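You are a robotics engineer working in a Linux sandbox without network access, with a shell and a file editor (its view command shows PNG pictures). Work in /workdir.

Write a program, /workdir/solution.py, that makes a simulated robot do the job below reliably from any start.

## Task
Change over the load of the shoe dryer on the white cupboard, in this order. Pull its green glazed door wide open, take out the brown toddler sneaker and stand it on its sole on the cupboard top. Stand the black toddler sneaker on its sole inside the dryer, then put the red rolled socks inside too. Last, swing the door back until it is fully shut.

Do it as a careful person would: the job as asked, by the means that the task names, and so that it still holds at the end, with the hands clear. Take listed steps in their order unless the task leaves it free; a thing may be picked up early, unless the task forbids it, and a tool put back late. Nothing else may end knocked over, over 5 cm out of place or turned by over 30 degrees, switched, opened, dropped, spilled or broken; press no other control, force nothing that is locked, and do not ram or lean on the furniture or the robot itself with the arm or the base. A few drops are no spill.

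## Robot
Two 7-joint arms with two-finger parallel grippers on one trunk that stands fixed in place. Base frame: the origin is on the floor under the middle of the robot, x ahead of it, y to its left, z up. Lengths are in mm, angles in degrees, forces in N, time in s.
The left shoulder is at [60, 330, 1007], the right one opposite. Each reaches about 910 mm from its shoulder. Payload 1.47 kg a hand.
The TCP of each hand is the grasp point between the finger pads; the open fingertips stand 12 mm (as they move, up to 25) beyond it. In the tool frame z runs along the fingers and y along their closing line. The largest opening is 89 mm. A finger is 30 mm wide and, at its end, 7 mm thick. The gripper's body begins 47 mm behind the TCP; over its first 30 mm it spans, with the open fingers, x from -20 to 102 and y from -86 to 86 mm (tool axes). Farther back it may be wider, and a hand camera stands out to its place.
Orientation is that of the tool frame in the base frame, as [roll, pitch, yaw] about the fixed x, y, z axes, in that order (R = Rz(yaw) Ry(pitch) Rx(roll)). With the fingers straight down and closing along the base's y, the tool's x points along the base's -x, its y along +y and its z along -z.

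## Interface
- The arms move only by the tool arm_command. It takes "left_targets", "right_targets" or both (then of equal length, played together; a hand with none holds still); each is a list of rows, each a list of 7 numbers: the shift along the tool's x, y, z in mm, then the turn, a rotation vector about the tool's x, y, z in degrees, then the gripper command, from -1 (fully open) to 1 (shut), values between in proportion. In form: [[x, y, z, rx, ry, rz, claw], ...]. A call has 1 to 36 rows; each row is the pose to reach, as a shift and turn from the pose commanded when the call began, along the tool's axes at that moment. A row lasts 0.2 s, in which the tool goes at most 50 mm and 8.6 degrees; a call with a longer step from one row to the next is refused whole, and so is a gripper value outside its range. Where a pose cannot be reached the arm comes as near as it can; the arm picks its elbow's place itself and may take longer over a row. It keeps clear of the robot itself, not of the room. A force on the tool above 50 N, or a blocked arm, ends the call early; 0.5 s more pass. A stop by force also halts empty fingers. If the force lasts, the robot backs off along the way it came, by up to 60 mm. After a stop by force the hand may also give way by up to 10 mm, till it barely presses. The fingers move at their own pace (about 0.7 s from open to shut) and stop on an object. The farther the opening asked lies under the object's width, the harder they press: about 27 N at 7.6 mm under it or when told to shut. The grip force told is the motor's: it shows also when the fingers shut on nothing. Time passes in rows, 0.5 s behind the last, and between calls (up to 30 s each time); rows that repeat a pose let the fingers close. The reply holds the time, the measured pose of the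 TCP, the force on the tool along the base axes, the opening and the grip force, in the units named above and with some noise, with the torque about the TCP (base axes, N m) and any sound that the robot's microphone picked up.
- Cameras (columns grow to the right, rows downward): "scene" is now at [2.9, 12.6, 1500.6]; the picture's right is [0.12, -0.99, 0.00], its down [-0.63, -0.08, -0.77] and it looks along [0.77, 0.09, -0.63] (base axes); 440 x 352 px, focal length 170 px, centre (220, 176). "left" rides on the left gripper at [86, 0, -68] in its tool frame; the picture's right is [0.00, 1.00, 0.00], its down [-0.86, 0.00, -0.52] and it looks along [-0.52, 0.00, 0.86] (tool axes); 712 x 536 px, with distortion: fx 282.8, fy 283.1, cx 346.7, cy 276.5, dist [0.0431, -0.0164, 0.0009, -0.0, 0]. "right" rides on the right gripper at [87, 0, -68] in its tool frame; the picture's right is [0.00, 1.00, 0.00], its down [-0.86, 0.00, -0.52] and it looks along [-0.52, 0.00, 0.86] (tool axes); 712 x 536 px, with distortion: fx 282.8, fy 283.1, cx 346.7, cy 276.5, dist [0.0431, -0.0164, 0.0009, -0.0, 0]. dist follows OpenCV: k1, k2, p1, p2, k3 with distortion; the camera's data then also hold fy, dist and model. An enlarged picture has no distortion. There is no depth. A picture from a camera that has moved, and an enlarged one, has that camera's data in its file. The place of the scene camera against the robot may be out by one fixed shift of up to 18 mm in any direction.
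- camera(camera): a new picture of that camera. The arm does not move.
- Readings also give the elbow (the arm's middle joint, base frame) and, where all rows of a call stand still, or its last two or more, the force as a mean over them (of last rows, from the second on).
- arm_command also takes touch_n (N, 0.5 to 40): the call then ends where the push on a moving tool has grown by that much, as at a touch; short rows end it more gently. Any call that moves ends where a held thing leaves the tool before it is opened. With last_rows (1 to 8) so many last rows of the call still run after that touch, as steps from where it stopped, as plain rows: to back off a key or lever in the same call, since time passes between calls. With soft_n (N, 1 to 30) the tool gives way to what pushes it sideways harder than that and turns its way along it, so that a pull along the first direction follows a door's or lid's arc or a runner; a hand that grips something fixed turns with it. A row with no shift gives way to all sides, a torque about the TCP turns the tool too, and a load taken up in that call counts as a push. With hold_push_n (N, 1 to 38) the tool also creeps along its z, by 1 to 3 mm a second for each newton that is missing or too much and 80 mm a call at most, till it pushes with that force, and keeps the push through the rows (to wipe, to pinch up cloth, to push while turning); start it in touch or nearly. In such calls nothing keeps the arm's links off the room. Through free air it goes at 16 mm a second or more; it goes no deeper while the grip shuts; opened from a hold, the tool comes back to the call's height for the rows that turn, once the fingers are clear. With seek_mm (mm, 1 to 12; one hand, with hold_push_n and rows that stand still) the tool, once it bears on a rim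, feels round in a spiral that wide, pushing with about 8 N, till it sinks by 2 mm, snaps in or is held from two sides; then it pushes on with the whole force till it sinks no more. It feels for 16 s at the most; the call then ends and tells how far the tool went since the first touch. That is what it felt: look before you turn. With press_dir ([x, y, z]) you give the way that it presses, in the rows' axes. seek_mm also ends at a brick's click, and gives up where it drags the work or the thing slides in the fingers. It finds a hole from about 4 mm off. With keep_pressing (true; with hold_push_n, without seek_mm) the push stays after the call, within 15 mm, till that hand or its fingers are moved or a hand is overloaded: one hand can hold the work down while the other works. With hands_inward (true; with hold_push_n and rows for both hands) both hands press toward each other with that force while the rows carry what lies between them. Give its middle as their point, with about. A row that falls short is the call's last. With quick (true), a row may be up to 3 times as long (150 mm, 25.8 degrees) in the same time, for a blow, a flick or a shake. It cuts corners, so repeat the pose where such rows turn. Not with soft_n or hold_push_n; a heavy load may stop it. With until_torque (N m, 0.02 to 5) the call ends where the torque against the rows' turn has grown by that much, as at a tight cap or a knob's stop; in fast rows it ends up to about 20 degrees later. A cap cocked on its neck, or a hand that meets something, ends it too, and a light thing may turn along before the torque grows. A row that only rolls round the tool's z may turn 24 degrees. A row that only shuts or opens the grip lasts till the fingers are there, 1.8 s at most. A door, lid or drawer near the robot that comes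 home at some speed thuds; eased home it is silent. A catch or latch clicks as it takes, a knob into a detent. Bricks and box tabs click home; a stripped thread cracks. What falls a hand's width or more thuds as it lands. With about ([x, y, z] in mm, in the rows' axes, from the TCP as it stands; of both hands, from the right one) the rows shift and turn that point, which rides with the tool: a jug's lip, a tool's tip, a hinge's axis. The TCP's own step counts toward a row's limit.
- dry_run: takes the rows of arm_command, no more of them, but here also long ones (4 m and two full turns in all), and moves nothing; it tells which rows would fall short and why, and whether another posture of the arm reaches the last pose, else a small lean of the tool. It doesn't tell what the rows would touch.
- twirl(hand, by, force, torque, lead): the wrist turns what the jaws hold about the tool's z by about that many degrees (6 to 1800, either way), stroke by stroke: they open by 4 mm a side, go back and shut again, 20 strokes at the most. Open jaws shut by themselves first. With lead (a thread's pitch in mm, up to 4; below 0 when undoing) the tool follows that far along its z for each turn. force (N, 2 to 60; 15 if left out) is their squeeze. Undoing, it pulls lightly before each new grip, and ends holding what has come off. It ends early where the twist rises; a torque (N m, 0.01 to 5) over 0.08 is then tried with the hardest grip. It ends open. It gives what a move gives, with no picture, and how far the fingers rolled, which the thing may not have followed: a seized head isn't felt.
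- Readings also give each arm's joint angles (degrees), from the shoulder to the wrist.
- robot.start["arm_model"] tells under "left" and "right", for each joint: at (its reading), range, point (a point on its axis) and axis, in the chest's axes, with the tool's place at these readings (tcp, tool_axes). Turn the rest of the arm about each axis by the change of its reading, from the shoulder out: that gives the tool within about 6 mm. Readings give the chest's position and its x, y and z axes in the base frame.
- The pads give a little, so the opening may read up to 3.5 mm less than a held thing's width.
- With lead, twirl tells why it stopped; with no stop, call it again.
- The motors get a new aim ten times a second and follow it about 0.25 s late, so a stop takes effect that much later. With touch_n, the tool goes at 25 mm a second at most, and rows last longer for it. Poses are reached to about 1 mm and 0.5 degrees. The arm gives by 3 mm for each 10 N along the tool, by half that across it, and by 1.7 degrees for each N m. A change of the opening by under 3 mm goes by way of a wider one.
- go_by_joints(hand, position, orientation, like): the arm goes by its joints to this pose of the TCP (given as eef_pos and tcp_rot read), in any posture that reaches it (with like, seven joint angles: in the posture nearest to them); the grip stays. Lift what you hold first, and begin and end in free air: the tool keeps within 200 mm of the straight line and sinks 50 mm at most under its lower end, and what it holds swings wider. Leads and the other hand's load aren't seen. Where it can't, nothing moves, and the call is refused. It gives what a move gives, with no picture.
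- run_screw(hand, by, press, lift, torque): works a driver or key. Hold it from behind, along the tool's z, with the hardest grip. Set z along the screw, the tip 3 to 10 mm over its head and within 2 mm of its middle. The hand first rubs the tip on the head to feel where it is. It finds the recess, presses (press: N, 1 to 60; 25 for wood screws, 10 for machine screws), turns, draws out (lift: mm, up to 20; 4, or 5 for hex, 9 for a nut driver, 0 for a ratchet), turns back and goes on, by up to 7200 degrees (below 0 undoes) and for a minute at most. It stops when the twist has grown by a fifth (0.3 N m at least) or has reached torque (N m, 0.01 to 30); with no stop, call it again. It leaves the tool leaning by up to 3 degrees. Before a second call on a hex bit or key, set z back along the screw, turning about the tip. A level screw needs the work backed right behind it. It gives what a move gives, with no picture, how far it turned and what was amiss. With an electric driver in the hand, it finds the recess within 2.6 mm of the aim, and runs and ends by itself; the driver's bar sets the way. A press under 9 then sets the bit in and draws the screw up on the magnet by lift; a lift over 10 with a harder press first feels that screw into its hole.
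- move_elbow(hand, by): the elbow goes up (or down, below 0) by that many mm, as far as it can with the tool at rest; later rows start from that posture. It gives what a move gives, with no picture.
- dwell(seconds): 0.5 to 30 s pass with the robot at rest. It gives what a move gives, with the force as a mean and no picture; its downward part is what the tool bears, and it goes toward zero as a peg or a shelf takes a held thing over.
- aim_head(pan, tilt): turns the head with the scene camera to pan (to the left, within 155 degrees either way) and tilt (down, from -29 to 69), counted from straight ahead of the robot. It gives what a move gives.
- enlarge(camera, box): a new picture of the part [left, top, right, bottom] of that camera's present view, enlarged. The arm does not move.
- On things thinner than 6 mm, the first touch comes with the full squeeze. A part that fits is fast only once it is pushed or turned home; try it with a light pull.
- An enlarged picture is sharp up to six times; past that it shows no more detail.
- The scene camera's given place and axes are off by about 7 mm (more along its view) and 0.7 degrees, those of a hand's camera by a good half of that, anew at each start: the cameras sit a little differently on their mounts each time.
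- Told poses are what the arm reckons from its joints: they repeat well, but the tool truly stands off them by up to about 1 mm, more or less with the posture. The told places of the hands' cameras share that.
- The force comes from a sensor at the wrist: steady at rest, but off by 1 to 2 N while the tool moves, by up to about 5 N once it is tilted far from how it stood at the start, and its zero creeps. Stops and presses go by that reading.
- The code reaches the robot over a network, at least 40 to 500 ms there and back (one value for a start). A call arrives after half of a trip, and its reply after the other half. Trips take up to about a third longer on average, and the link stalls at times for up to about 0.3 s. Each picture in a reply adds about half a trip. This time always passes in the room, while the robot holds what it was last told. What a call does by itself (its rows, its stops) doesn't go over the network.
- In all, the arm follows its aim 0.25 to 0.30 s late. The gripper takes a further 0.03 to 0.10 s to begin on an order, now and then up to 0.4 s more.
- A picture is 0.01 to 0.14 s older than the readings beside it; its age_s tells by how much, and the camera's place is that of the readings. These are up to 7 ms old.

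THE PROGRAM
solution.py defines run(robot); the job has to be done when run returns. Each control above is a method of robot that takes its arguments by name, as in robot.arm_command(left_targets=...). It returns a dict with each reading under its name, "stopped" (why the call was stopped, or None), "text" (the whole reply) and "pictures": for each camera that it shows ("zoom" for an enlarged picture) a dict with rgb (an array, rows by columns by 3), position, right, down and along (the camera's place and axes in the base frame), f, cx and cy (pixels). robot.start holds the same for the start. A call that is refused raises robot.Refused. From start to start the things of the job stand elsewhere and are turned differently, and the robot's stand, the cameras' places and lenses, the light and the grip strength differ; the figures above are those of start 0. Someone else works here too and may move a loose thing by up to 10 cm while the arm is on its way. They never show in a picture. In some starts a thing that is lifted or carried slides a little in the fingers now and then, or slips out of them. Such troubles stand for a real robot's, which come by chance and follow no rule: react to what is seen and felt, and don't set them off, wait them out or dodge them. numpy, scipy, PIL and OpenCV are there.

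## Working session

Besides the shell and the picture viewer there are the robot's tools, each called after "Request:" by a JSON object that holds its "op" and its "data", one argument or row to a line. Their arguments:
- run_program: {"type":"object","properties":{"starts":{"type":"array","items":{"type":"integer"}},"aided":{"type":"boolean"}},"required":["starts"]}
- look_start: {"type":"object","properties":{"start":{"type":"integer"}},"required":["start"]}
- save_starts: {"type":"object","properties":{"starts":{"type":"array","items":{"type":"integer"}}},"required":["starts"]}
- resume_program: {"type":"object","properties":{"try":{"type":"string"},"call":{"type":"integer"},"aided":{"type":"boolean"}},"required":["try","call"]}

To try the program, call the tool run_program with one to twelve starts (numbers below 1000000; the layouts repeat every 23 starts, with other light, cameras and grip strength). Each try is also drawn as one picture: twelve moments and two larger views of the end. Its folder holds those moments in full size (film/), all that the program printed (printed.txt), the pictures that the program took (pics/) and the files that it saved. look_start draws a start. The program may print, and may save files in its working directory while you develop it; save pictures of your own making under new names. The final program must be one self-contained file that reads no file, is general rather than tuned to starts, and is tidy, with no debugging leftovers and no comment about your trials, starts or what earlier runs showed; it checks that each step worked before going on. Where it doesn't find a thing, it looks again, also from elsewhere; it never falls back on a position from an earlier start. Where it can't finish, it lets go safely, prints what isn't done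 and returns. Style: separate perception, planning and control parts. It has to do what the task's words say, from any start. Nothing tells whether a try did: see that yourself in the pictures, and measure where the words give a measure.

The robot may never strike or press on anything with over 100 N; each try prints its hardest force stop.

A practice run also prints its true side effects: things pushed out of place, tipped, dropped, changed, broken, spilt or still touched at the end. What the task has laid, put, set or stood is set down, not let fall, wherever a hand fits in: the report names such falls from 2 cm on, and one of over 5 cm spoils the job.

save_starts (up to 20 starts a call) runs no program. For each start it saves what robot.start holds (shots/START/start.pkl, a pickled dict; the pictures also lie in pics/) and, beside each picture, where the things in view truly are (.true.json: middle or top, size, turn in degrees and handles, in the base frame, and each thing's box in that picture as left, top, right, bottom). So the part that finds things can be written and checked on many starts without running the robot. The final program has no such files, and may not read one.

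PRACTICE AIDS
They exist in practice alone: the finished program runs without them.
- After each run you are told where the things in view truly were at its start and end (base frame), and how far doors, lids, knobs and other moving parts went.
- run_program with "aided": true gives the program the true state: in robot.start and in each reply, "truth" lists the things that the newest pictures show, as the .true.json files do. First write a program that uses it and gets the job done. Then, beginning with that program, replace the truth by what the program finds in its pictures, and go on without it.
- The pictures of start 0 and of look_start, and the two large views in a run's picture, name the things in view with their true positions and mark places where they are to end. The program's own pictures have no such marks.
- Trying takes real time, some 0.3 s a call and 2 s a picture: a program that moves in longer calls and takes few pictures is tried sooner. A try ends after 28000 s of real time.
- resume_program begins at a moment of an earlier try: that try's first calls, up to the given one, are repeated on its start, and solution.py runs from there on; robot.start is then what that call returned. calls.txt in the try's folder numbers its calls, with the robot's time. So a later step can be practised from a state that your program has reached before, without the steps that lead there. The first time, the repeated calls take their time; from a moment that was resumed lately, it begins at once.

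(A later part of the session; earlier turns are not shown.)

```bash
cd /workdir; cat dev/src/10_geometry.py dev/src/20_robot.py dev/src/30_room.py
```

```text
"""Change over the load of a shoe dryer with two arms.

Parts: geometry, models of robot and room, perception, planning, control, and the job.
Lengths are in mm, angles in degrees, forces in N; poses are 4 x 4 matrices in the base frame.
"""
from collections import Counter
from dataclasses import dataclass, field, replace
from itertools import islice, product

import cv2
import numpy as np
from scipy.ndimage import map_coordinates
from scipy.optimize import least_squares, minimize
from scipy.spatial.transform import Rotation


class Failure(Exception):
    """A step could not be done."""


# ======================================================================================
# Geometry
# ======================================================================================

def turn(axis, degrees):
    """Rotation about 'x', 'y' or 'z'; an array of angles gives an array of poses."""
    angle = np.radians(np.asarray(degrees, float))
    i, j = {'x': (1, 2), 'y': (2, 0), 'z': (0, 1)}[axis]
    pose = np.tile(np.eye(4), angle.shape + (1, 1))
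    pose[..., i, i] = pose[..., j, j] = np.cos(angle)
    pose[..., j, i] = np.sin(angle)
    pose[..., i, j] = -pose[..., j, i]
    return pose


def shift(x=0.0, y=0.0, z=0.0):
    vector = np.stack(np.broadcast_arrays(x, y, z), -1)
    pose = np.tile(np.eye(4), vector.shape[:-1] + (1, 1))
    pose[..., :3, 3] = vector
    return pose


def planar(x, y, z, yaw):
    return shift(x, y, z) @ turn('z', yaw)


def pointing(heading, pitch):
    """Tool attitude with the fingers along heading, pitched down, and the camera on top."""
    return turn('z', heading) @ turn('y', 90.0 + np.asarray(pitch)) @ turn('z', 180.0)


def invert(pose):
    out = np.array(pose)
    out[..., :3, :3] = np.swapaxes(pose[..., :3, :3], -1, -2)
    out[..., :3, 3] = -np.einsum('...ij,...j->...i', out[..., :3, :3], pose[..., :3, 3])
    return out


def transform(pose, points):
    """Points (..., n, 3) given in the frame of pose (..., 4, 4), in the outer frame."""
    points = np.asarray(points, float)
    if points.ndim == 1:
        return pose[..., :3, :3] @ points + pose[..., :3, 3]
    return points @ np.swapaxes(pose[..., :3, :3], -1, -2) + pose[..., None, :3, 3]


def moved(pose, vector):
    """The pose shifted along the base axes."""
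    return shift(*vector) @ pose


def yaw_of(pose):
    return np.degrees(np.arctan2(pose[..., 1, 0], pose[..., 0, 0]))


def wrap(degrees):
    return (degrees + 180.0) % 360.0 - 180.0


def rotation_vector(matrix):
    return Rotation.from_matrix(matrix[..., :3, :3]).as_rotvec(degrees=True)


def small_motion(vector):
    """Pose from a shift and a rotation vector."""
    pose = shift(*vector[:3])
    pose[:3, :3] = Rotation.from_rotvec(vector[3:], degrees=True).as_matrix()
    return pose


def separation(a, b):
    """Distance and angle between two poses."""
    between = invert(a) @ b
    return (np.linalg.norm(between[..., :3, 3], axis=-1),
            np.linalg.norm(rotation_vector(between), axis=-1))


def blend(a, b, share):
    between = invert(a) @ b
    return a @ small_motion(share * np.r_[between[:3, 3], rotation_vector(between)])


def subdivide(waypoints, step=20.0, angle=6.0):
    """Poses along the straight lines between the waypoints."""
    poses = [waypoints[0]]
    for a, b in zip(waypoints, waypoints[1:]):
        far, turned = separation(a, b)
        count = int(np.ceil(max(far / step, turned / angle)))
        poses += [blend(a, b, (i + 1) / count) for i in range(count)]
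    return np.array(poses)


@dataclass
class Balls:
    """Spheres that stand in for a body: centres (..., n, 3) and radii (n)."""
    centres: np.ndarray
    radii: np.ndarray

    def at(self, pose):
        return Balls(transform(pose, self.centres), self.radii)

    def gap(self, solids, most=90.0):
        """Least distance to any of the solids, up to most."""
        centres = self.centres.reshape(-1, *self.centres.shape[-2:])
        middle = centres.mean(1)
        reach = (np.linalg.norm(centres - middle[:, None], axis=-1) + self.radii).max(1)
        gaps = np.full(len(centres), most)
        for solid in solids:
            near = solid.distance(middle) - reach < gaps
            gaps[near] = np.minimum(gaps[near], (solid.distance(centres[near]) - self.radii).min(1))
        return gaps.reshape(self.centres.shape[:-2])

    def gap_to_balls(self, other):
        apart = self.centres[..., :, None, :] - other.centres[..., None, :, :]
        reach = self.radii[:, None] + other.radii
        return (np.sqrt((apart ** 2).sum(-1)) - reach).min((-1, -2))


@dataclass
class Box:
    """The block from low to high in the frame of pose."""
    pose: np.ndarray
    low: tuple
    high: tuple

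    def distance(self, points):
        local = (points - self.pose[:3, 3]) @ self.pose[:3, :3]
        x, y, z = np.moveaxis(np.maximum(self.low - local, local - self.high), -1, 0)
        outside = np.sqrt(np.maximum(x, 0) ** 2 + np.maximum(y, 0) ** 2 + np.maximum(z, 0) ** 2)
        return outside + np.minimum(np.maximum(np.maximum(x, y), z), 0)

    def corners(self):
        return transform(self.pose, list(product(*zip(self.low, self.high))))


@dataclass
class Hull:
    """The convex body inside the planes (normal, offset) in the frame of pose."""
    pose: np.ndarray
    planes: np.ndarray

    def distance(self, points):
        local = (points - self.pose[:3, 3]) @ self.pose[:3, :3]
        return (local @ self.planes[:, :3].T + self.planes[:, 3]).max(-1)


# ======================================================================================
# Model of the robot
# ======================================================================================

HANDS = ('right', 'left')
OPEN = 88.9
FINGER_WIDTH = 30.0
SHOULDER = np.array([60.0, -330.0, 1007.0])
LINKS = np.array([[0, 0, 0], [0, 0, 0], [0, 0, 293], [52.5, 0, 0], [-77.5, 0, 342.5],
                  [0, 0, 0], [-76, 0, 97], [0, 0, 149.8]], float)
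JOINT_LOW = np.array([-175, -116, -175, -3, -175, -95, -175], float)
JOINT_HIGH = np.array([175, 118, 175, 181, 175, 178, 175], float)
EASY_POSTURE = np.array([15, -20, -10, 110, 0, 55, 0], float)
PARKED = np.array([-25, -45, 0, 115, 0, 75, 0], float)
CAMERA_PLACE = np.array([86.5, 0.0, -68.0])
STAND = [Box(np.eye(4), (-170, -470, 690), (190, 470, 742)),
         Box(np.eye(4), (-140, -40, 740), (-55, 40, 1420)),
         Box(np.eye(4), (-140, -90, 1420), (60, 90, 1620))]
# Capsules of the right arm: link, one end, the other end, radius.
CAPSULES = [(0, (0, 0, -230), (0, 0, 0), 50), (0, (0, 0, 0), (0, 85, 0), 52),
            (1, (0, 90, 0), (0, 85, 125), 47), (1, (0, 45, 130), (0, 0, 140), 50),
            (1, (0, 0, 180), (0, 0, 240), 50), (2, (25, 0, -30), (52, 0, 0), 52),
            (2, (52, -30, 0), (52, -60, 0), 50), (3, (-20, -68, 25), (-70, -55, 95), 44),
            (3, (-77, 0, 100), (-77, 0, 210), 47), (4, (0, -45, -105), (0, -52, -35), 37),
            (4, (0, 20, 0), (0, -42, 0), 45), (5, (-38, 0, 0), (-76, 0, -5), 48),
            (5, (-76, 0, 35), (-76, 0, 85), 43)]


def finger_balls(opening):
    """The two fingers with their linkage, in the tool frame."""
    swing = 0.85 * (1 - opening / OPEN)
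    cos, sin = np.cos(swing), np.sin(swing)
    pad, tip = opening / 2, 35.5 * sin + 42 * cos - 30
    half = [(x, pad + 3.5, tip - 4, 4) for x in (-11, 0, 11)]
    half += [(x, pad + 6, tip - back, 6) for x in (-9, 9) for back in (16, 28)]
    half += [(x, pad + 14, tip - 43, 9) for x in (-7, 7)]
    half += [(0, pad + 25, tip - 60, 11), (0, 35 + 41 * cos - 23 * sin, 41 * sin + 23 * cos - 91, 11)]
    rows = np.array([(x, side * y, z, r) for x, y, z, r in half for side in (1, -1)])
    return Balls(rows[:, :3], rows[:, 3])


def palm_balls():
    """The gripper's body with its camera, in the tool frame."""
    rows = [(x, y, -59, 12) for x in (-10, 10) for y in (-40, -20, 0, 20, 40)]
    rows += [(0, y, -82, 27) for y in (-26, 0, 26)]
    rows += [(0, y, -110, 35) for y in (-16, 16)] + [(0, y, -140, 39) for y in (-8, 8)]
    rows += [(-46, y, z, 14) for y in (-10, 10) for z in (-89, -108)]
    rows += [(96, 0, -80, 23), (62, 0, -107, 11), (0, 0, -170, 42), (0, 46, -167, 10),
             (0, -46, -167, 10)]
    rows = np.array(rows, float)
    return Balls(rows[:, :3], rows[:, 3])


PALM = palm_balls()


def hand_balls(opening):
    fingers = finger_balls(opening)
    return Balls(np.r_[fingers.centres, PALM.centres], np.r_[fingers.radii, PALM.radii])


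class Arm:
    """Kinematics and bulk of one arm; the left one is the mirror image of the right."""

    def __init__(self, hand):
        self.side = 1.0 if hand == 'right' else -1.0
        self.mirror = np.array([1.0, self.side, 1.0])
        self.shoulder = SHOULDER * self.mirror
        links, centres, radii = [], [], []
        for link, a, b, radius in CAPSULES:
            count = int(np.ceil(np.linalg.norm(np.subtract(a, b)) / 45)) + 1
            links += [link] * count
            radii += [radius] * count
            centres += list(np.linspace(a, b, count) * self.mirror)
        self.ball_links = np.array(links)
        self.ball_centres, self.ball_radii = np.array(centres), np.array(radii, float)

    def frames(self, joints):
        """Poses (..., 8, 4, 4) of the seven links and the tool."""
        joints = np.asarray(joints, float)
        pose, out = shift(*self.shoulder), []
        for j in range(7):
            step = turn('y', joints[..., j]) if j % 2 else turn('z', self.side * joints[..., j])
            step[..., :3, 3] = LINKS[j]
            pose = pose @ step
            out.append(pose)
        out.append(pose @ planar(*LINKS[7], 180.0))
        return np.stack(out, -3)

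    def tool(self, joints):
        return self.frames(joints)[..., 7, :, :]

    def balls(self, frames, links=range(7)):
        chosen = np.isin(self.ball_links, links)
        of = frames[..., self.ball_links[chosen], :3, :]
        centres = np.einsum('...nij,nj->...ni', of[..., :3], self.ball_centres[chosen])
        return Balls(centres + of[..., 3], self.ball_radii[chosen])

    def overreach(self, poses):
        """How much too far the wrist's centre is at best; below 0 within reach."""
        to_shoulder = transform(invert(poses), self.shoulder)
        across = np.hypot(to_shoulder[..., 0], to_shoulder[..., 1]) + LINKS[6, 0]
        along = to_shoulder[..., 2] + LINKS[6, 2] + LINKS[7, 2]
        span = np.linalg.norm(LINKS[2] + LINKS[3]) + np.linalg.norm(LINKS[4])
        return np.hypot(across, along) - span

    def postures(self, pose):
        """All joint angles that reach the pose, over a grid of the last joint; easy ones first."""
        def matrix(axis, angle):
            return turn(axis, angle)[..., :3, :3]

        def slope(x, z):
            return np.degrees(np.arctan2(x, z))

        attitude = pose[:3, :3] * np.outer(self.mirror, self.mirror)
        q7 = np.arange(-162.0, 163.0, 4.0)
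        r6 = attitude @ matrix('z', 180.0 - q7)
        wrist = pose[:3, 3] * self.mirror - LINKS[7, 2] * attitude[:, 2] - r6 @ LINKS[6] - SHOULDER
        upper, fore = LINKS[2] + LINKS[3], LINKS[4]
        cos = ((wrist ** 2).sum(1) - upper @ upper - fore @ fore) / (
            2 * np.linalg.norm(upper) * np.linalg.norm(fore))
        q4 = slope(*upper[::2]) - slope(*fore[::2]) + np.degrees(np.arccos(np.clip(cos, -1, 1)))
        in4 = matrix('y', -q4) @ upper + fore
        in6 = np.einsum('nji,nj->ni', r6, wrist)
        sin5 = -in6[:, 1] / in4[:, 0]
        solvable = (np.abs(cos) < 1) & (np.abs(sin5) < 1)
        principal = np.degrees(np.arcsin(np.clip(sin5, -1, 1)))
        found = []
        for q5, sign in product((principal, 180 - principal), (1, -1)):
            q6 = slope(in4[:, 0] * np.cos(np.radians(q5)), in4[:, 2]) - slope(in6[:, 0], in6[:, 2])
            r3 = r6 @ matrix('y', -q6) @ matrix('z', -q5) @ matrix('y', -q4)
            q1 = slope(sign * r3[:, 1, 2], sign * r3[:, 0, 2])
            q2 = sign * np.degrees(np.arccos(np.clip(r3[:, 2, 2], -1, 1)))
            q3 = slope(sign * r3[:, 2, 1], -sign * r3[:, 2, 0])
            found.append(wrap(np.c_[q1, q2, q3, q4, q5, q6, q7])[solvable])
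        joints = np.vstack(found)
        joints = joints[self.leeway(joints) > 0]
        return joints[np.argsort(self.strain(joints))]

    @staticmethod
    def leeway(joints):
        """Degrees left to the joints' ends and to a stretched or folded elbow, less a reserve."""
        ends = np.minimum(joints - JOINT_LOW, JOINT_HIGH - joints).min(-1) - 8
        return np.minimum(ends, np.minimum(joints[..., 3] - 36, 168 - joints[..., 3]))

    @staticmethod
    def strain(joints):
        weights = np.array([0.8, 0.5, 0.8, 0.3, 1.0, 0.6, 0.6])
        return np.linalg.norm((joints - EASY_POSTURE) * weights, axis=-1)

    def follow(self, joints, poses):
        """Joint paths (n, k, 7) from n postures along k poses, by least joint motion as the
        robot does it, and for each whether it keeps to the poses without a jump."""
        joints, path = np.array(joints, float), []
        kept = np.ones(len(joints), bool)
        for pose in poses:
            before = joints
            for _ in range(3):
                frames = self.frames(joints)
                tool = frames[:, 7]
                axes = frames[:, :7, :3, 2] * self.side
                axes[:, 1::2] = frames[:, 1:7:2, :3, 1]
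                levers = (tool[:, None, :3, 3] - frames[:, :7, :3, 3]) / 1000
                jacobian = np.concatenate([np.cross(axes, levers), axes], -1)
                twist = np.cross(tool[:, :3, :3], pose[:3, :3], axis=-2).sum(-1) / 2
                error = np.c_[(pose[:3, 3] - tool[:, :3, 3]) / 1000, twist]
                square = np.swapaxes(jacobian, 1, 2) @ jacobian + 1e-5 * np.eye(6)
                step = jacobian @ np.linalg.solve(square, error[..., None])
                joints = joints + np.degrees(step[..., 0])
            kept &= np.linalg.norm(error, axis=1) < 1e-3
            kept &= (np.abs(joints - before).max(1) < 24) & (self.leeway(joints) > 0)
            path.append(joints)
        return np.stack(path, 1), kept


ARMS = {hand: Arm(hand) for hand in HANDS}


# ======================================================================================
# Model of the room
# ======================================================================================
# The dryer's frame lies on the floor under the hinge, x into the dryer and y to its left.
# The cupboard's frame lies on the floor under its top's front right corner, with like axes.

TOP = 800.0
RACK = 836.0
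CEILING = 1084.0
DRYER_WIDTH, DRYER_DEPTH, DRYER_TOP = 400.0, 388.0, 1155.0
WALL = 16.0
DOOR_THICKNESS, DOOR_BOTTOM, DOOR_TOP = 18.0, 806.0, 1094.0
HANDLE = np.array([-40.0, -370.0, 955.0])
CUPBOARD_DEPTH, CUPBOARD_WIDTH, CUPBOARD_DOORS = 455.0, 1290.0, 22.0


class Shape:
    """A thing as cross-sections along its length x, standing on z = 0.

    A section is (x, right, left, shoulder, crown, top): it is as wide as right to left up to
    the height of its shoulder, and narrows from there to crown times that at its top.
    """

    def __init__(self, sections):
        self.sections = np.array(sections, float)
        self.length = np.ptp(self.sections[:, 0])
        self.width = np.ptp(self.sections[:, 1:3])
        self.height = self.sections[:, 5].max()
        self.points = self.rings().reshape(-1, 3)
        self.balls = Balls(self.points, np.zeros(len(self.points)))
        normals = np.array([(x, y, z) for x, y, z in product((-2, -1, 0, 1, 2), repeat=3)
                            if np.gcd.reduce((x, y, z)) == 1 and (z >= 0 or x == y == 0)
                            and abs(x) + abs(y) + abs(z) < 4], float)
        normals /= np.linalg.norm(normals, axis=1, keepdims=True)
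        self.planes = np.c_[normals, -(self.points @ normals.T).max(0)]

    def rings(self):
        x, right, left, shoulder, crown, top = self.sections.T
        middle, half, foot = (left + right) / 2, (left - right) / 2 * crown, 0 * x
        outline = [(right, foot), (right, shoulder), (middle - half, top),
                   (middle + half, top), (left, shoulder), (left, foot)]
        return np.stack([np.c_[x, y, z] for y, z in outline], 1)

    def solid(self, pose):
        return Hull(pose, self.planes)


BROWN, BLACK, SOCKS = 'brown sneaker', 'black sneaker', 'red socks'
SHAPES = {
    BROWN: Shape([(-67, -10, 10, 20, .8, 62), (-55, -21, 21, 20, .7, 64),
                            (-10, -26, 26, 15, .5, 66), (15, -29, 29, 15, .4, 54),
                            (40, -29, 29, 15, .5, 40), (58, -22, 22, 15, .6, 32),
                            (67, -9, 9, 15, .6, 24)]),
    BLACK: Shape([(-71, -10, 10, 20, .8, 58), (-58, -22, 22, 20, .7, 61),
                            (-8, -28, 28, 15, .5, 70), (17, -31, 31, 15, .4, 57),
                            (42, -31, 31, 15, .5, 40), (61, -24, 24, 15, .6, 31),
                            (71, -10, 10, 15, .6, 22)]),
    SOCKS: Shape([(-43, -32, 32, 42, .5, 59), (43, -32, 32, 42, .5, 59)]),
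}


@dataclass
class Room:
    """What is known of the furniture, and the poses of the loose things by name."""
    dryer: np.ndarray
    cupboard: np.ndarray
    door_angle: float = 0.0
    things: dict = field(default_factory=dict)

    def door(self, angle=None):
        return self.dryer @ turn('z', -np.asarray(self.door_angle if angle is None else angle))

    def door_solids(self, angle=None):
        """The door's leaf and its handle."""
        pose = self.door(angle)
        return [Box(pose, (0, -DRYER_WIDTH, DOOR_BOTTOM), (DOOR_THICKNESS, 0, DOOR_TOP)),
                Box(pose, HANDLE - (7, 7, 75), HANDLE + (40, 7, 75))]

    def surfaces(self):
        """What things stand on: the cupboard, and the dryer's base with the rack."""
        return [Box(self.cupboard, (-CUPBOARD_DOORS, 0, 0), (CUPBOARD_DEPTH, CUPBOARD_WIDTH, TOP)),
                Box(self.dryer, (DOOR_THICKNESS, -DRYER_WIDTH, TOP), (DRYER_DEPTH, 0, RACK))]

    def walls(self):
        """The dryer's casing and cord, the things on its left, and the room's walls."""
        front, right = DOOR_THICKNESS, -DRYER_WIDTH
        return [Box(self.dryer, (front, right, TOP), (DRYER_DEPTH, right + WALL, DRYER_TOP)),
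                Box(self.dryer, (front, -WALL, TOP), (DRYER_DEPTH, 0, DRYER_TOP)),
                Box(self.dryer, (front, right, CEILING), (DRYER_DEPTH, 0, DRYER_TOP)),
                Box(self.dryer, (-10, right, DOOR_TOP), (front, 0, DRYER_TOP)),
                Box(self.dryer, (330, right, TOP), (DRYER_DEPTH, 0, DRYER_TOP)),
                Box(self.dryer, (10, 40, TOP), (440, 700, 1040)),
                Box(self.dryer, (335, right - 90, TOP), (DRYER_DEPTH + 60, right, TOP + 40)),
                Box(self.cupboard, (CUPBOARD_DEPTH - 50, -600, 0), (900, 2000, 2500)),
                Box(self.cupboard, (-1500, -900, 0), (900, -520, 2500))]

    def thing_solids(self):
        return [SHAPES[name].solid(pose) for name, pose in self.things.items()]

    def obstacles(self):
        return self.walls() + self.door_solids() + self.thing_solids()

    def solids(self):
        return self.surfaces() + self.obstacles()

    def with_thing(self, name, pose):
        return replace(self, things={**self.things, name: pose})

    def without(self, name):
        return replace(self, things={key: pose for key, pose in self.things.items() if key != name})

    def in_dryer(self, pose):
        x, y, _ = transform(invert(self.dryer), pose[:3, 3])
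        return bool(0 < x < DRYER_DEPTH and -DRYER_WIDTH < y < 0)
```

```bash
cd /workdir; cat dev/e7.py dev/xp.py dev/truth.py
```

```text
def run(robot):
    b=X(robot);lay=layout_of(robot.start);room=truth_room(robot.start['truth'],lay);print('layout',lay)
    def tr(name=None,hand=None):
        for t in b.readings.get('truth') or []:
            if NAMES.get(t['name'])==name:
                P=truth_things([t])[name];P[:3,3]=t['centre']
                print('   T',name,t['centre'],t['yaw'],'tilt',t['tilt'],t['foot_top_z'],*(['in hand',(invert(b.pose(hand))@P)[:3,3]] if hand else []));break
    def see(cam,tag,box=None):
        p=b.shot(cam,box);b.readings['truth']=p['truth'];print('   SHOT',b.n-1,cam,tag)
        for n,P in truth_things(p['truth']).items():
            if tag not in('held',): room.things[n]=shift(z=(RACK if room.in_dryer(P) else TOP)-P[2,3])@P
        return p
    def zoom(tag):
        p=robot.start['pictures']['scene'];C=shift(*p['position']);C[:3,:3]=np.c_[p['right'],p['down'],p['along']]
        q=transform(invert(C)@room.dryer,[(u,v,z) for u in(-120,300) for v in(30,-760) for z in(780,1000)]+[(0,0,1170),(0,-400,1170)]);q=q[:,:2]/q[:,2:]*p['f']+(p['cx'],p['cy'])
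        return see('scene',tag,np.clip(np.r_[q.min(0),q.max(0)],0,[440,352,440,352]).astype(int).tolist())
    def use(h):
        o=HANDS[h==HANDS[0]]
        if np.abs(b.joints(o)-PARKED).max()>12: b.travel(o,PARKED,room.solids())
    def goto(m,opening):
        use(m.hand)
        if abs(b.opening(m.hand)-opening)>2: b.grip(m.hand,opening)
        b.travel(m.hand,m.posture,room.solids())
    def view(m,tag):
        if m is None: print('NO VIEW',tag);return
        goto(m,OPEN);see(m.hand,tag)
    for h in HANDS:
        b.move(h,[moved(b.pose(h),(-50,0,120))]);b.travel(h,PARKED,room.solids())
    p=see('scene','parked');room.cupboard=truth_room(p['truth'],lay).cupboard;zoom('parked')
    view(plan_top_view(room),'top')
    def go(m,wide,narrow,end,**kw):
        h=m.hand;goto(m,OPEN if narrow==0 else wide);see(h,'door hover');b.grip(h,wide)
        b.move(h,m.legs['reach'].waypoints[1:],speed=100);b.grip(h,narrow)
        b.move(h,m.legs['swing'].waypoints[1:],speed=100,**kw)
        b.grip(h,wide);b.move(h,m.legs['leave'].waypoints[1:]);b.door();room.door_angle=end;see(h,'door left');see('scene','door left')
    go(plan_handle(room,0,AJAR),HANDLE_OPENING,0,AJAR)
    go(plan_edge(room,AJAR,WIDE_OPEN),EDGE_OPENING,28,WIDE_OPEN)
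    view(plan_rack_view(room),'rack')
    for want in SHAPES:
        for attempt in range(7):
            steps=plan_steps(room,want,room_for_later(room) if want==BROWN else ())
            if not steps: print('NO PLAN',want);break
            T=steps[0];n=T.name;m=T.motion;h=m.hand;z=m.hold[:3,2];was=room.things[n]
            print('PLAN',len(steps),n,h,round(T.cost),'x,h',m.hold[[0,2],3],'pitch',round(np.degrees(np.arctan2(-z[2],z[0]))),'skew',separation(invert(was)@m.legs['reach'].waypoints[-1],m.hold)[1].round(),'goal',T.goal[:3,3],yaw_of(T.goal).round())
            goto(m,m.legs['reach'].opening);see(h,'hover');tr(n)
            if separation(was,room.things[n])[0]>4: print('MOVED');continue
            w=m.legs['reach'].waypoints
            b.move(h,[w[1]],speed=100);see(h,'near');tr(n)
            if separation(was,room.things[n])[0]>4: print('MOVED');b.move(h,[w[0]]);continue
            st=b.move(h,w[-1:],speed=60,touch_n=6);tr(n,h)
            wd=b.grip(h,0);tr(n,h)
            w=m.legs['carry'].waypoints
            st=b.move(h,w[1:2],speed=60);tr(n,h)
            if not st and b.opening(h)>20:
                st=b.move(h,w[2:-1],speed=150);tr(n,h);see(h,'held')
            if not st and b.opening(h)>20:
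                b.move(h,[moved(w[-1],(0,0,-12))],speed=20,touch_n=3);tr(n,h)
            if st or b.opening(h)<20:
                print('LOST',b.readings['text'][-300:]);b.readings=robot.dwell(seconds=1);print(b.readings['text'][-200:]);see(h,'lost');tr(n);zoom('lost');tr(n)
                b.move(h,[b.pose(h)@shift(z=-50)]);b.grip(h,OPEN);view(plan_rack_view(room) if room.in_dryer(room.things[n]) else plan_top_view(room),'lost');tr(n)
                if [t for t in b.readings['truth'] if NAMES.get(t['name'])==n and t['tilt']>30 and n!=SOCKS]: print('FALLEN');return
                continue
            b.grip(h,m.legs['leave'].opening);tr(n,h);b.move(h,m.legs['leave'].waypoints[1:],speed=100);see(h,'left');tr(n)
            if len(steps)==1: break
    view(plan_rack_view(room),'rack');view(plan_top_view(room),'top')
    go(plan_edge(room,WIDE_OPEN,AJAR),EDGE_OPENING,28,AJAR)
    go(plan_handle(room,AJAR,0),HANDLE_OPENING,0,0)
    use('left');use('right');zoom('end')
import pickle
np.set_printoptions(precision=1,suppress=True,linewidth=170)
class X(Body):
    n=0
    def _call(self,control,**a):
        r=Body._call(self,control,**a);R=self.readings
        h=a.get('hand') or ('left' if 'left_targets' in a else 'right')
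        extra=[l for l in R['text'].split('\n') if not l.startswith(('left_','right_','clock','chest','head','left joints','right joints'))]
        print(R['clock'],h[0],'J' if 'hand' in a else len(a[h+'_targets']),R[h+'_eef_pos'],'F',R[h+'_force'],'w',R[h+'_grip_width'],R[h+'_finger_force'],*[e[:150] for e in extra])
        return r
    def shot(self,cam,box=None):
        r=self.robot.camera(camera=cam) if box is None else self.robot.enlarge(camera=cam,box=box)
        p=list(r['pictures'].values())[0]
        p={**p,'cam':cam,'state':{k:v for k,v in self.readings.items() if k not in('pictures','text')},'truth':r.get('truth')}
        pickle.dump(p,open(f'shot{self.n:02d}.pkl','wb')); self.n+=1; return p
    def door(self):
        t=[t for t in self.readings.get('truth') or [] if t['name']=='shoe dryer door']
        print('   door',t[0]['now'] if t else None)
NAMES={'right toddler suede sneaker':'brown sneaker','right toddler mesh sneaker':'black sneaker','rolled socks':'red socks'}
def truth_things(things):
    return {NAMES[t['name']]:planar(t['centre'][0],t['centre'][1],t['foot_top_z'][0],t['yaw']) for t in things if t['name'] in NAMES}
def truth_dryer(things):
    d=[t for t in things if t['name']=='shoe dryer door'][0];p=np.array(d['pivot'][:2]);h=np.array(d['handles'][0][:2])-p
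    return planar(*p,0,np.degrees(np.arctan2(h[1],h[0])-np.arctan2(-370,-40))+d['now']),d['now']
CUP={0:(855,300),1:(805,200),2:(755,250),3:(855,250),4:(805,200),5:(755,350),6:(855,250),7:(855,350),8:(805,250),9:(805,250),10:(805,300),11:(755,350),12:(755,300),13:(855,450),14:(755,250),15:(755,150),17:(855,350),18:(805,400),19:(805,100),20:(755,250),21:(905,300),22:(755,250)}
def truth_room(things,s):
    D,a=truth_dryer(things)
    C=planar(CUP[s%23][0]-230,CUP[s%23][1]-645,0,0) if s%23 in CUP else D@planar(-32,-680,0,0)
    for t in things:
        if 'cupboard top' in t['name']: C=planar(*t['top'][:2],0,t['yaw']+90)@shift(-230,-645,0)
    return Room(D,C,a,truth_things(things))
KEYS={0: [366, 137, 1162, 357, -162, 1141], 1: [418, 200, 1108, 350, -177, 1175], 2: [363, 148, 1180, 346, -182, 1165], 3: [365, 139, 1092, 341, -193, 1140], 4: [369, 130, 1153, 355, -166, 1132], 5: [332, 208, 1186, 371, -123, 1096], 6: [359, 155, 1130, 365, -143, 1162], 7: [339, 197, 1191, 366, -137, 1092], 8: [378, 573, 1105, 356, -165, 1145], 9: [351, 173, 1195, 374, -117, 1173], 10: [349, 607, 1155, 349, -177, 1106], 11: [332, 208, 1193, 368, -134, 1174], 12: [362, 148, 1118, 370, -129, 1105], 13: [464, 456, 1113, 318, -43, 1158], 14: [374, 113, 1182, 359, -156, 1103], 15: [531, 79, 1124, 332, -208, 1158], 16: [380, 96, 1156, 337, -199, 1130], 17: [319, 636, 1158, 384, -72, 1155], 18: [373, 273, 1107, 486, -77, 1111], 19: [368, 133, 1196, 347, -181, 1178], 20: [374, 116, 1117, 363, -145, 1120], 21: [359, 157, 1151, 416, -201, 1091], 22: [369, 131, 1099, 335, -202, 1161]}
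def layout_of(start):
    return min(KEYS,key=lambda s:np.abs(np.array(KEYS[s])-(list(start['left_eef_pos'])+list(start['right_eef_pos']))).sum())
```

```bash
cd /workdir; cat dev/src/50_motion_planning.py dev/src/52_door_planning.py dev/src/58_view_planning.py dev/src/60_control.py
```

```text
# ======================================================================================
# Planning: motions of an arm
# ======================================================================================

ARM_MARGIN = 8.0
FREE_MARGIN = 22.0


@dataclass
class Leg:
    """A stretch of the tool's way, with what the arm has to keep clear of on it.

    The riding solids are given in the tool's frame and move with it.
    """
    waypoints: list
    opening: float
    solids: list
    riding: tuple = ()

    def poses(self):
        return subdivide(self.waypoints)


@dataclass
class Motion:
    """Named legs that one hand runs one after the other, from a given posture.

    hold is the tool's pose in the frame of what it handles.
    """
    hand: str
    posture: np.ndarray
    legs: dict
    cost: float
    hold: np.ndarray = None


def robot_gap(hand, frames, opening, other_joints):
    """Least distance of the arm from the stand, its own shoulder and the other arm."""
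    arm = ARMS[hand]
    other = ARMS[HANDS[hand == HANDS[0]]]
    other_frames = other.frames(other_joints)
    grip, other_grip = hand_balls(opening), PALM.at(other_frames[7])
    grip = Balls(grip.centres[::2], grip.radii[::2] + 10).at(frames[..., 7, :, :])
    far, near = arm.balls(frames, (4, 5)), arm.balls(frames, (0, 1))
    moving, other_arm = arm.balls(frames, (2, 3, 4, 5)), other.balls(other_frames)
    return np.min([grip.gap(STAND, 45.0), moving.gap(STAND, 45.0), grip.gap_to_balls(near),
                   far.gap_to_balls(near), grip.gap_to_balls(other_arm),
                   moving.gap_to_balls(other_arm), grip.gap_to_balls(other_grip),
                   moving.gap_to_balls(other_grip)], 0)


def fit_posture(hand, legs, other_joints, tries=20):
    """The Motion with the best first posture from which the arm runs the legs, or None."""
    arm = ARMS[hand]
    ways = {name: leg.poses() for name, leg in legs.items()}
    if max(arm.overreach(poses).max() for poses in ways.values()) > -4:
        return None
    first = arm.postures(next(iter(ways.values()))[0])
    first = first[arm.strain(first) < 200]
    first = first[::max(1, len(first) // tries)]
    joints, strain, gap = first, np.zeros(len(first)), np.full(len(first), 40.0)
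    for name, leg in legs.items():
        if not len(first):
            return None
        path, kept = arm.follow(joints, ways[name])
        first, path, strain, gap = first[kept], path[kept], strain[kept], gap[kept]
        if not len(first):
            return None
        frames = arm.frames(path)
        bulk = arm.balls(frames)
        gap = np.minimum(gap, bulk.gap(leg.solids, 40.0).min(1))
        gap = np.minimum(gap, bulk.at(invert(ways[name])).gap(leg.riding, 40.0).min(1))
        gap = np.minimum(gap, robot_gap(hand, frames[:, ::2], leg.opening, other_joints).min(1) - 5)
        strain = np.maximum(strain, arm.strain(path).max(1))
        kept = gap > ARM_MARGIN
        first, joints, strain, gap = first[kept], path[kept, -1], strain[kept], gap[kept]
    if not len(first):
        return None
    cost = strain / 10 + (40 - gap) / 3
    return Motion(hand, first[cost.argmin()], legs, cost.min())


class RoutePlanner:
    """Finds a way by the joints through free air for an empty hand, by growing two trees."""

    def __init__(self, hand, opening, solids, other_joints, start, goal):
        self.hand, self.arm, self.opening = hand, ARMS[hand], opening
        self.solids, self.other_joints = solids, other_joints
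        self.ends = np.array([start, goal])
        self.end_gaps = self.gaps(self.ends)

    def gaps(self, joints):
        frames = self.arm.frames(joints)
        return np.min([hand_balls(self.opening).at(frames[..., 7, :, :]).gap(self.solids, 40.0),
                       self.arm.balls(frames).gap(self.solids, 40.0) + 8,
                       robot_gap(self.hand, frames, self.opening, self.other_joints) + 8], 0)

    def advance(self, a, b):
        """How far the line is clear: by the margin, or near an end by the gap that it has."""
        line = np.linspace(a, b, int(np.abs(b - a).max() / 2.5) + 2)
        ramps = 0.5 * np.abs(line[:, None] - self.ends).max(2)
        needed = np.minimum((self.end_gaps - 2 + ramps).min(1), FREE_MARGIN)
        blocked = np.flatnonzero(self.gaps(line) < needed)
        return line[max(0, blocked[0] - 2)] if len(blocked) else b

    def clear(self, a, b):
        return np.array_equal(self.advance(a, b), b)

    def route(self):
        """Postures from start to goal with clear lines between them, or None."""
        if self.clear(*self.ends):
            return list(self.ends)
        random = np.random.default_rng(0)
        trees = [[[end]] for end in self.ends]
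        for attempt in range(1200):
            side = attempt % 2
            centre = (self.ends[side], self.ends[side], PARKED, EASY_POSTURE)[random.integers(4)]
            target = random.normal(centre, random.uniform(8, 45), 7)
            if self.arm.leeway(target) < 0:
                continue
            branch = self._grow(trees[side], target)
            meeting = self._grow(trees[1 - side], branch[-1])
            if np.array_equal(meeting[-1], branch[-1]):
                path = branch + meeting[-2::-1]
                return self._shortened(path[::-1] if side else path)
        return None

    def _grow(self, tree, target):
        nearest = min(tree, key=lambda branch: np.linalg.norm(branch[-1] - target))
        reached = self.advance(nearest[-1], target)
        if np.array_equal(reached, nearest[-1]):
            return nearest
        tree.append(nearest + [reached])
        return tree[-1]

    def _shortened(self, path):
        for _ in range(2):
            path = [joints for a, b in zip(path, path[1:])
                    for joints in np.linspace(a, b, 4)[:-1]] + path[-1:]
            kept = [0]
            while kept[-1] < len(path) - 1:
                onward = range(len(path) - 1, kept[-1] + 1, -1)
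                kept.append(next((i for i in onward if self.clear(path[kept[-1]], path[i])),
                                 kept[-1] + 1))
            path = [path[i] for i in kept][::-1]
        return path

    def hops(self, a, b):
        """The line cut into pieces on which the tool goes nearly straight."""
        for count in range(1, 12):
            cuts = np.linspace(a, b, count + 1)
            if all(self._nearly_straight(*piece) for piece in zip(cuts, cuts[1:])):
                break
        return list(cuts[1:])

    def _nearly_straight(self, a, b):
        points = self.arm.tool(np.linspace(a, b, 9))[:, :3, 3]
        bow = np.linalg.norm(points - np.linspace(points[0], points[-1], 9), axis=1).max()
        sag = min(points[0, 2], points[-1, 2]) - points[:, 2].min()
        return bow < 80 and sag < 20 and np.abs(b - a).max() < 75


# ======================================================================================
# Planning: the door
# ======================================================================================

AJAR, WIDE_OPEN = 35.0, 104.0
HANDLE_OPENING, EDGE_OPENING, EDGE_PLAY = 50.0, 70.0, 5.0


def backed_off(pose, distance):
    return pose @ shift(z=-distance)


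def door_legs(room, hold, start, end, openings):
    """Reach a hold on the door, take it from the angle start to end, and leave it."""
    arc = room.door(np.linspace(start, end, int(abs(end - start) / 2.5) + 2)) @ hold
    fixed = room.surfaces() + room.walls() + room.thing_solids()
    riding = [replace(solid, pose=invert(arc[0]) @ solid.pose) for solid in room.door_solids(start)]
    wide, narrow = openings
    return {'reach': Leg([backed_off(arc[0], 70), arc[0]], wide, fixed + room.door_solids(start)),
            'swing': Leg(list(arc), narrow, fixed, riding),
            'leave': Leg([arc[-1], backed_off(arc[-1], 70)], wide, fixed + room.door_solids(end))}


def door_motion(room, hand, hold, start, end, openings):
    """The Motion for one hold on the door, or None."""
    legs = door_legs(room, hold, start, end, openings)
    swing = legs['swing']
    for leg in legs.values():
        poses = leg.poses()
        if (hand_balls(leg.opening).at(poses).gap(swing.solids).min() < 15
                or PALM.at(poses).gap(leg.solids).min() < 12):
            return None
    leaf_gap = min(hand_balls(opening).gap(swing.riding[:1], 18.0) for opening in openings)
    motion = leaf_gap > 3 and fit_posture(hand, legs, PARKED)
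    return motion and replace(motion, hold=hold, cost=motion.cost - leaf_gap / 4)


def cheapest(motions):
    return min((motion for motion in motions if motion), key=lambda m: m.cost, default=None)


def plan_handle(room, start, end):
    """Move the door by its handle."""
    attitudes = ((15, 0), (30, 0), (35, 180), (45, 180))
    holds = [backed_off(shift(*HANDLE) @ pointing(heading, pitch) @ turn('z', roll), 6)
             for heading, (pitch, roll) in product((-15, 0, 15, 30), attitudes)]
    return cheapest(door_motion(room, hand, hold, start, end, (HANDLE_OPENING, 12.0))
                    for hand, hold in product(HANDS, holds))


def plan_edge(room, start, end):
    """Move the door with the fingers astride its top edge."""
    holds = [shift(DOOR_THICKNESS / 2, -radius, DOOR_TOP - 8) @ pointing(heading, pitch)
             for radius, (heading, pitch) in product(
                 (200, 250, 300), ((90, 60), (90, 90), (90, 120), (-90, 60), (-90, 90)))]
    openings = EDGE_OPENING, DOOR_THICKNESS + 2 * EDGE_PLAY
    return cheapest(door_motion(room, hand, hold, start, end, openings)
                    for hand, hold in product(HANDS, holds))


# ======================================================================================
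# Planning: views
# ======================================================================================

SIGHT_BELOW_FINGERS = 16.0


def plan_view(room, target, directions, distances, hands=HANDS):
    """A Motion that sets a hand's camera at a distance from the target, with a free sight of it.

    directions are (heading, pitch) of the line of sight, the most wanted first.
    """
    solids, blinds = room.solids(), room.walls()[:5] + room.door_solids()
    motions = []
    for rank, ((heading, pitch), distance) in enumerate(product(directions, distances)):
        eye = target - pointing(heading, pitch)[:3, 2] * distance
        tool = shift(*eye) @ pointing(heading, pitch - SIGHT_BELOW_FINGERS) @ shift(*-CAMERA_PLACE)
        sight = Balls(np.linspace(eye, target, 20)[:-2], np.zeros(18))
        if sight.gap(blinds) < 25 or hand_balls(OPEN).at(tool).gap(solids) < 35:
            continue
        for hand in hands:
            motion = fit_posture(hand, {'view': Leg([tool, tool], OPEN, solids)}, PARKED)
            if motion:
                motions.append(replace(motion, cost=motion.cost + rank))
    return cheapest(motions)


def plan_top_view(room, turned=0.0):
    """A view of the cupboard top beside the dryer."""
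    heading = yaw_of(room.dryer) + turned
    return plan_view(room, transform(room.dryer, (130, -540, TOP)),
                     [(heading + side, pitch) for pitch in (62, 50) for side in (10, -10, 30)],
                     (370, 440), HANDS[:1])


def plan_rack_view(room, turned=0.0):
    """A view into the dryer."""
    heading = yaw_of(room.dryer) + turned
    return plan_view(room, transform(room.dryer, (110, -210, RACK)),
                     [(heading + side, pitch) for pitch in (48, 38) for side in (0, 20, -20)],
                     (280, 350))


# ======================================================================================
# Control
# ======================================================================================

ROW_TIME, MOST_ROWS = 0.2, 36


def timed(waypoints, speed, turn_rate):
    """One pose a row along the waypoints, easing in and out."""
    poses = np.array(waypoints)
    far, turned = separation(poses[:-1], poses[1:])
    rows = np.maximum(far / speed, turned / turn_rate) / ROW_TIME
    marks = np.r_[0, np.cumsum(rows + 1e-9)]
    count = int(np.ceil(marks[-1] + 1))
    pace = np.minimum(1, np.minimum(np.arange(count) + 1, np.arange(count, 0, -1)) / 2)
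    out = []
    for mark in np.cumsum(pace) / pace.sum() * marks[-1]:
        i = min(np.searchsorted(marks, mark), len(rows)) - 1
        out.append(blend(poses[i], poses[i + 1], (mark - marks[i]) / (marks[i + 1] - marks[i])))
    return np.array(out)


class Body:
    """The robot's calls, in terms of poses and openings."""

    def __init__(self, robot):
        self.robot, self.readings = robot, robot.start
        self.claw = {hand: -1.0 for hand in HANDS}

    def pose(self, hand):
        pose = shift(*self.readings[hand + '_eef_pos'])
        angles = self.readings[hand + '_tcp_rot']
        pose[:3, :3] = Rotation.from_euler('xyz', angles, degrees=True).as_matrix()
        return pose

    def joints(self, hand):
        return np.array(self.readings[hand + '_joint angles'], float)

    def other_joints(self, hand):
        return self.joints(HANDS[hand == HANDS[0]])

    def opening(self, hand):
        return self.readings[hand + '_grip_width']

    def force(self, hand):
        return np.array(self.readings[hand + '_force'], float)

    def _call(self, control, **arguments):
        try:
            self.readings = control(**arguments)
        except self.robot.Refused as refusal:
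            raise Failure(f'a move was refused: {refusal}') from refusal
        return self.readings['stopped']

    def _rows(self, hand, poses, **options):
        relative = invert(self.pose(hand)) @ poses
        rows = np.c_[relative[:, :3, 3], rotation_vector(relative),
                     np.full(len(poses), self.claw[hand])]
        return self._call(self.robot.arm_command, **{hand + '_targets': rows.tolist()}, **options)

    def move(self, hand, waypoints, speed=200.0, turn_rate=38.0, **options):
        """Take the tool through the waypoints; returns why it was stopped, or None."""
        poses = timed([self.pose(hand), *waypoints], speed, turn_rate)
        for part in np.array_split(poses, int(np.ceil(len(poses) / MOST_ROWS))):
            stopped = self._rows(hand, part, **options)
            if stopped:
                return stopped
        return None

    def grip(self, hand, opening):
        """Send the fingers to an opening, and return the one that they reach."""
        self.claw[hand] = float(np.clip(1 - 2 * opening / OPEN, -1, 1))
        self._rows(hand, self.pose(hand)[None])
        return self.opening(hand)

    def hop(self, hand, joints):
        """Go by the joints to a posture close by."""
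        pose = ARMS[hand].tool(joints)
        angles = Rotation.from_matrix(pose[:3, :3]).as_euler('xyz', degrees=True)
        return self._call(self.robot.go_by_joints, hand=hand, position=pose[:3, 3].tolist(),
                          orientation=angles.tolist(), like=joints.tolist())

    def travel(self, hand, goal, solids):
        """Take an empty hand through free air to a posture."""
        for _ in range(4):
            planner = RoutePlanner(hand, self.opening(hand), solids, self.other_joints(hand),
                                   self.joints(hand), goal)
            route = planner.route()
            if route is None:
                break
            for joints in [hop for a, b in zip(route, route[1:]) for hop in planner.hops(a, b)]:
                if self.hop(hand, joints) or np.abs(self.joints(hand) - joints).max() > 20:
                    break
            else:
                return
        raise Failure(f'the {hand} arm found no free way')
```

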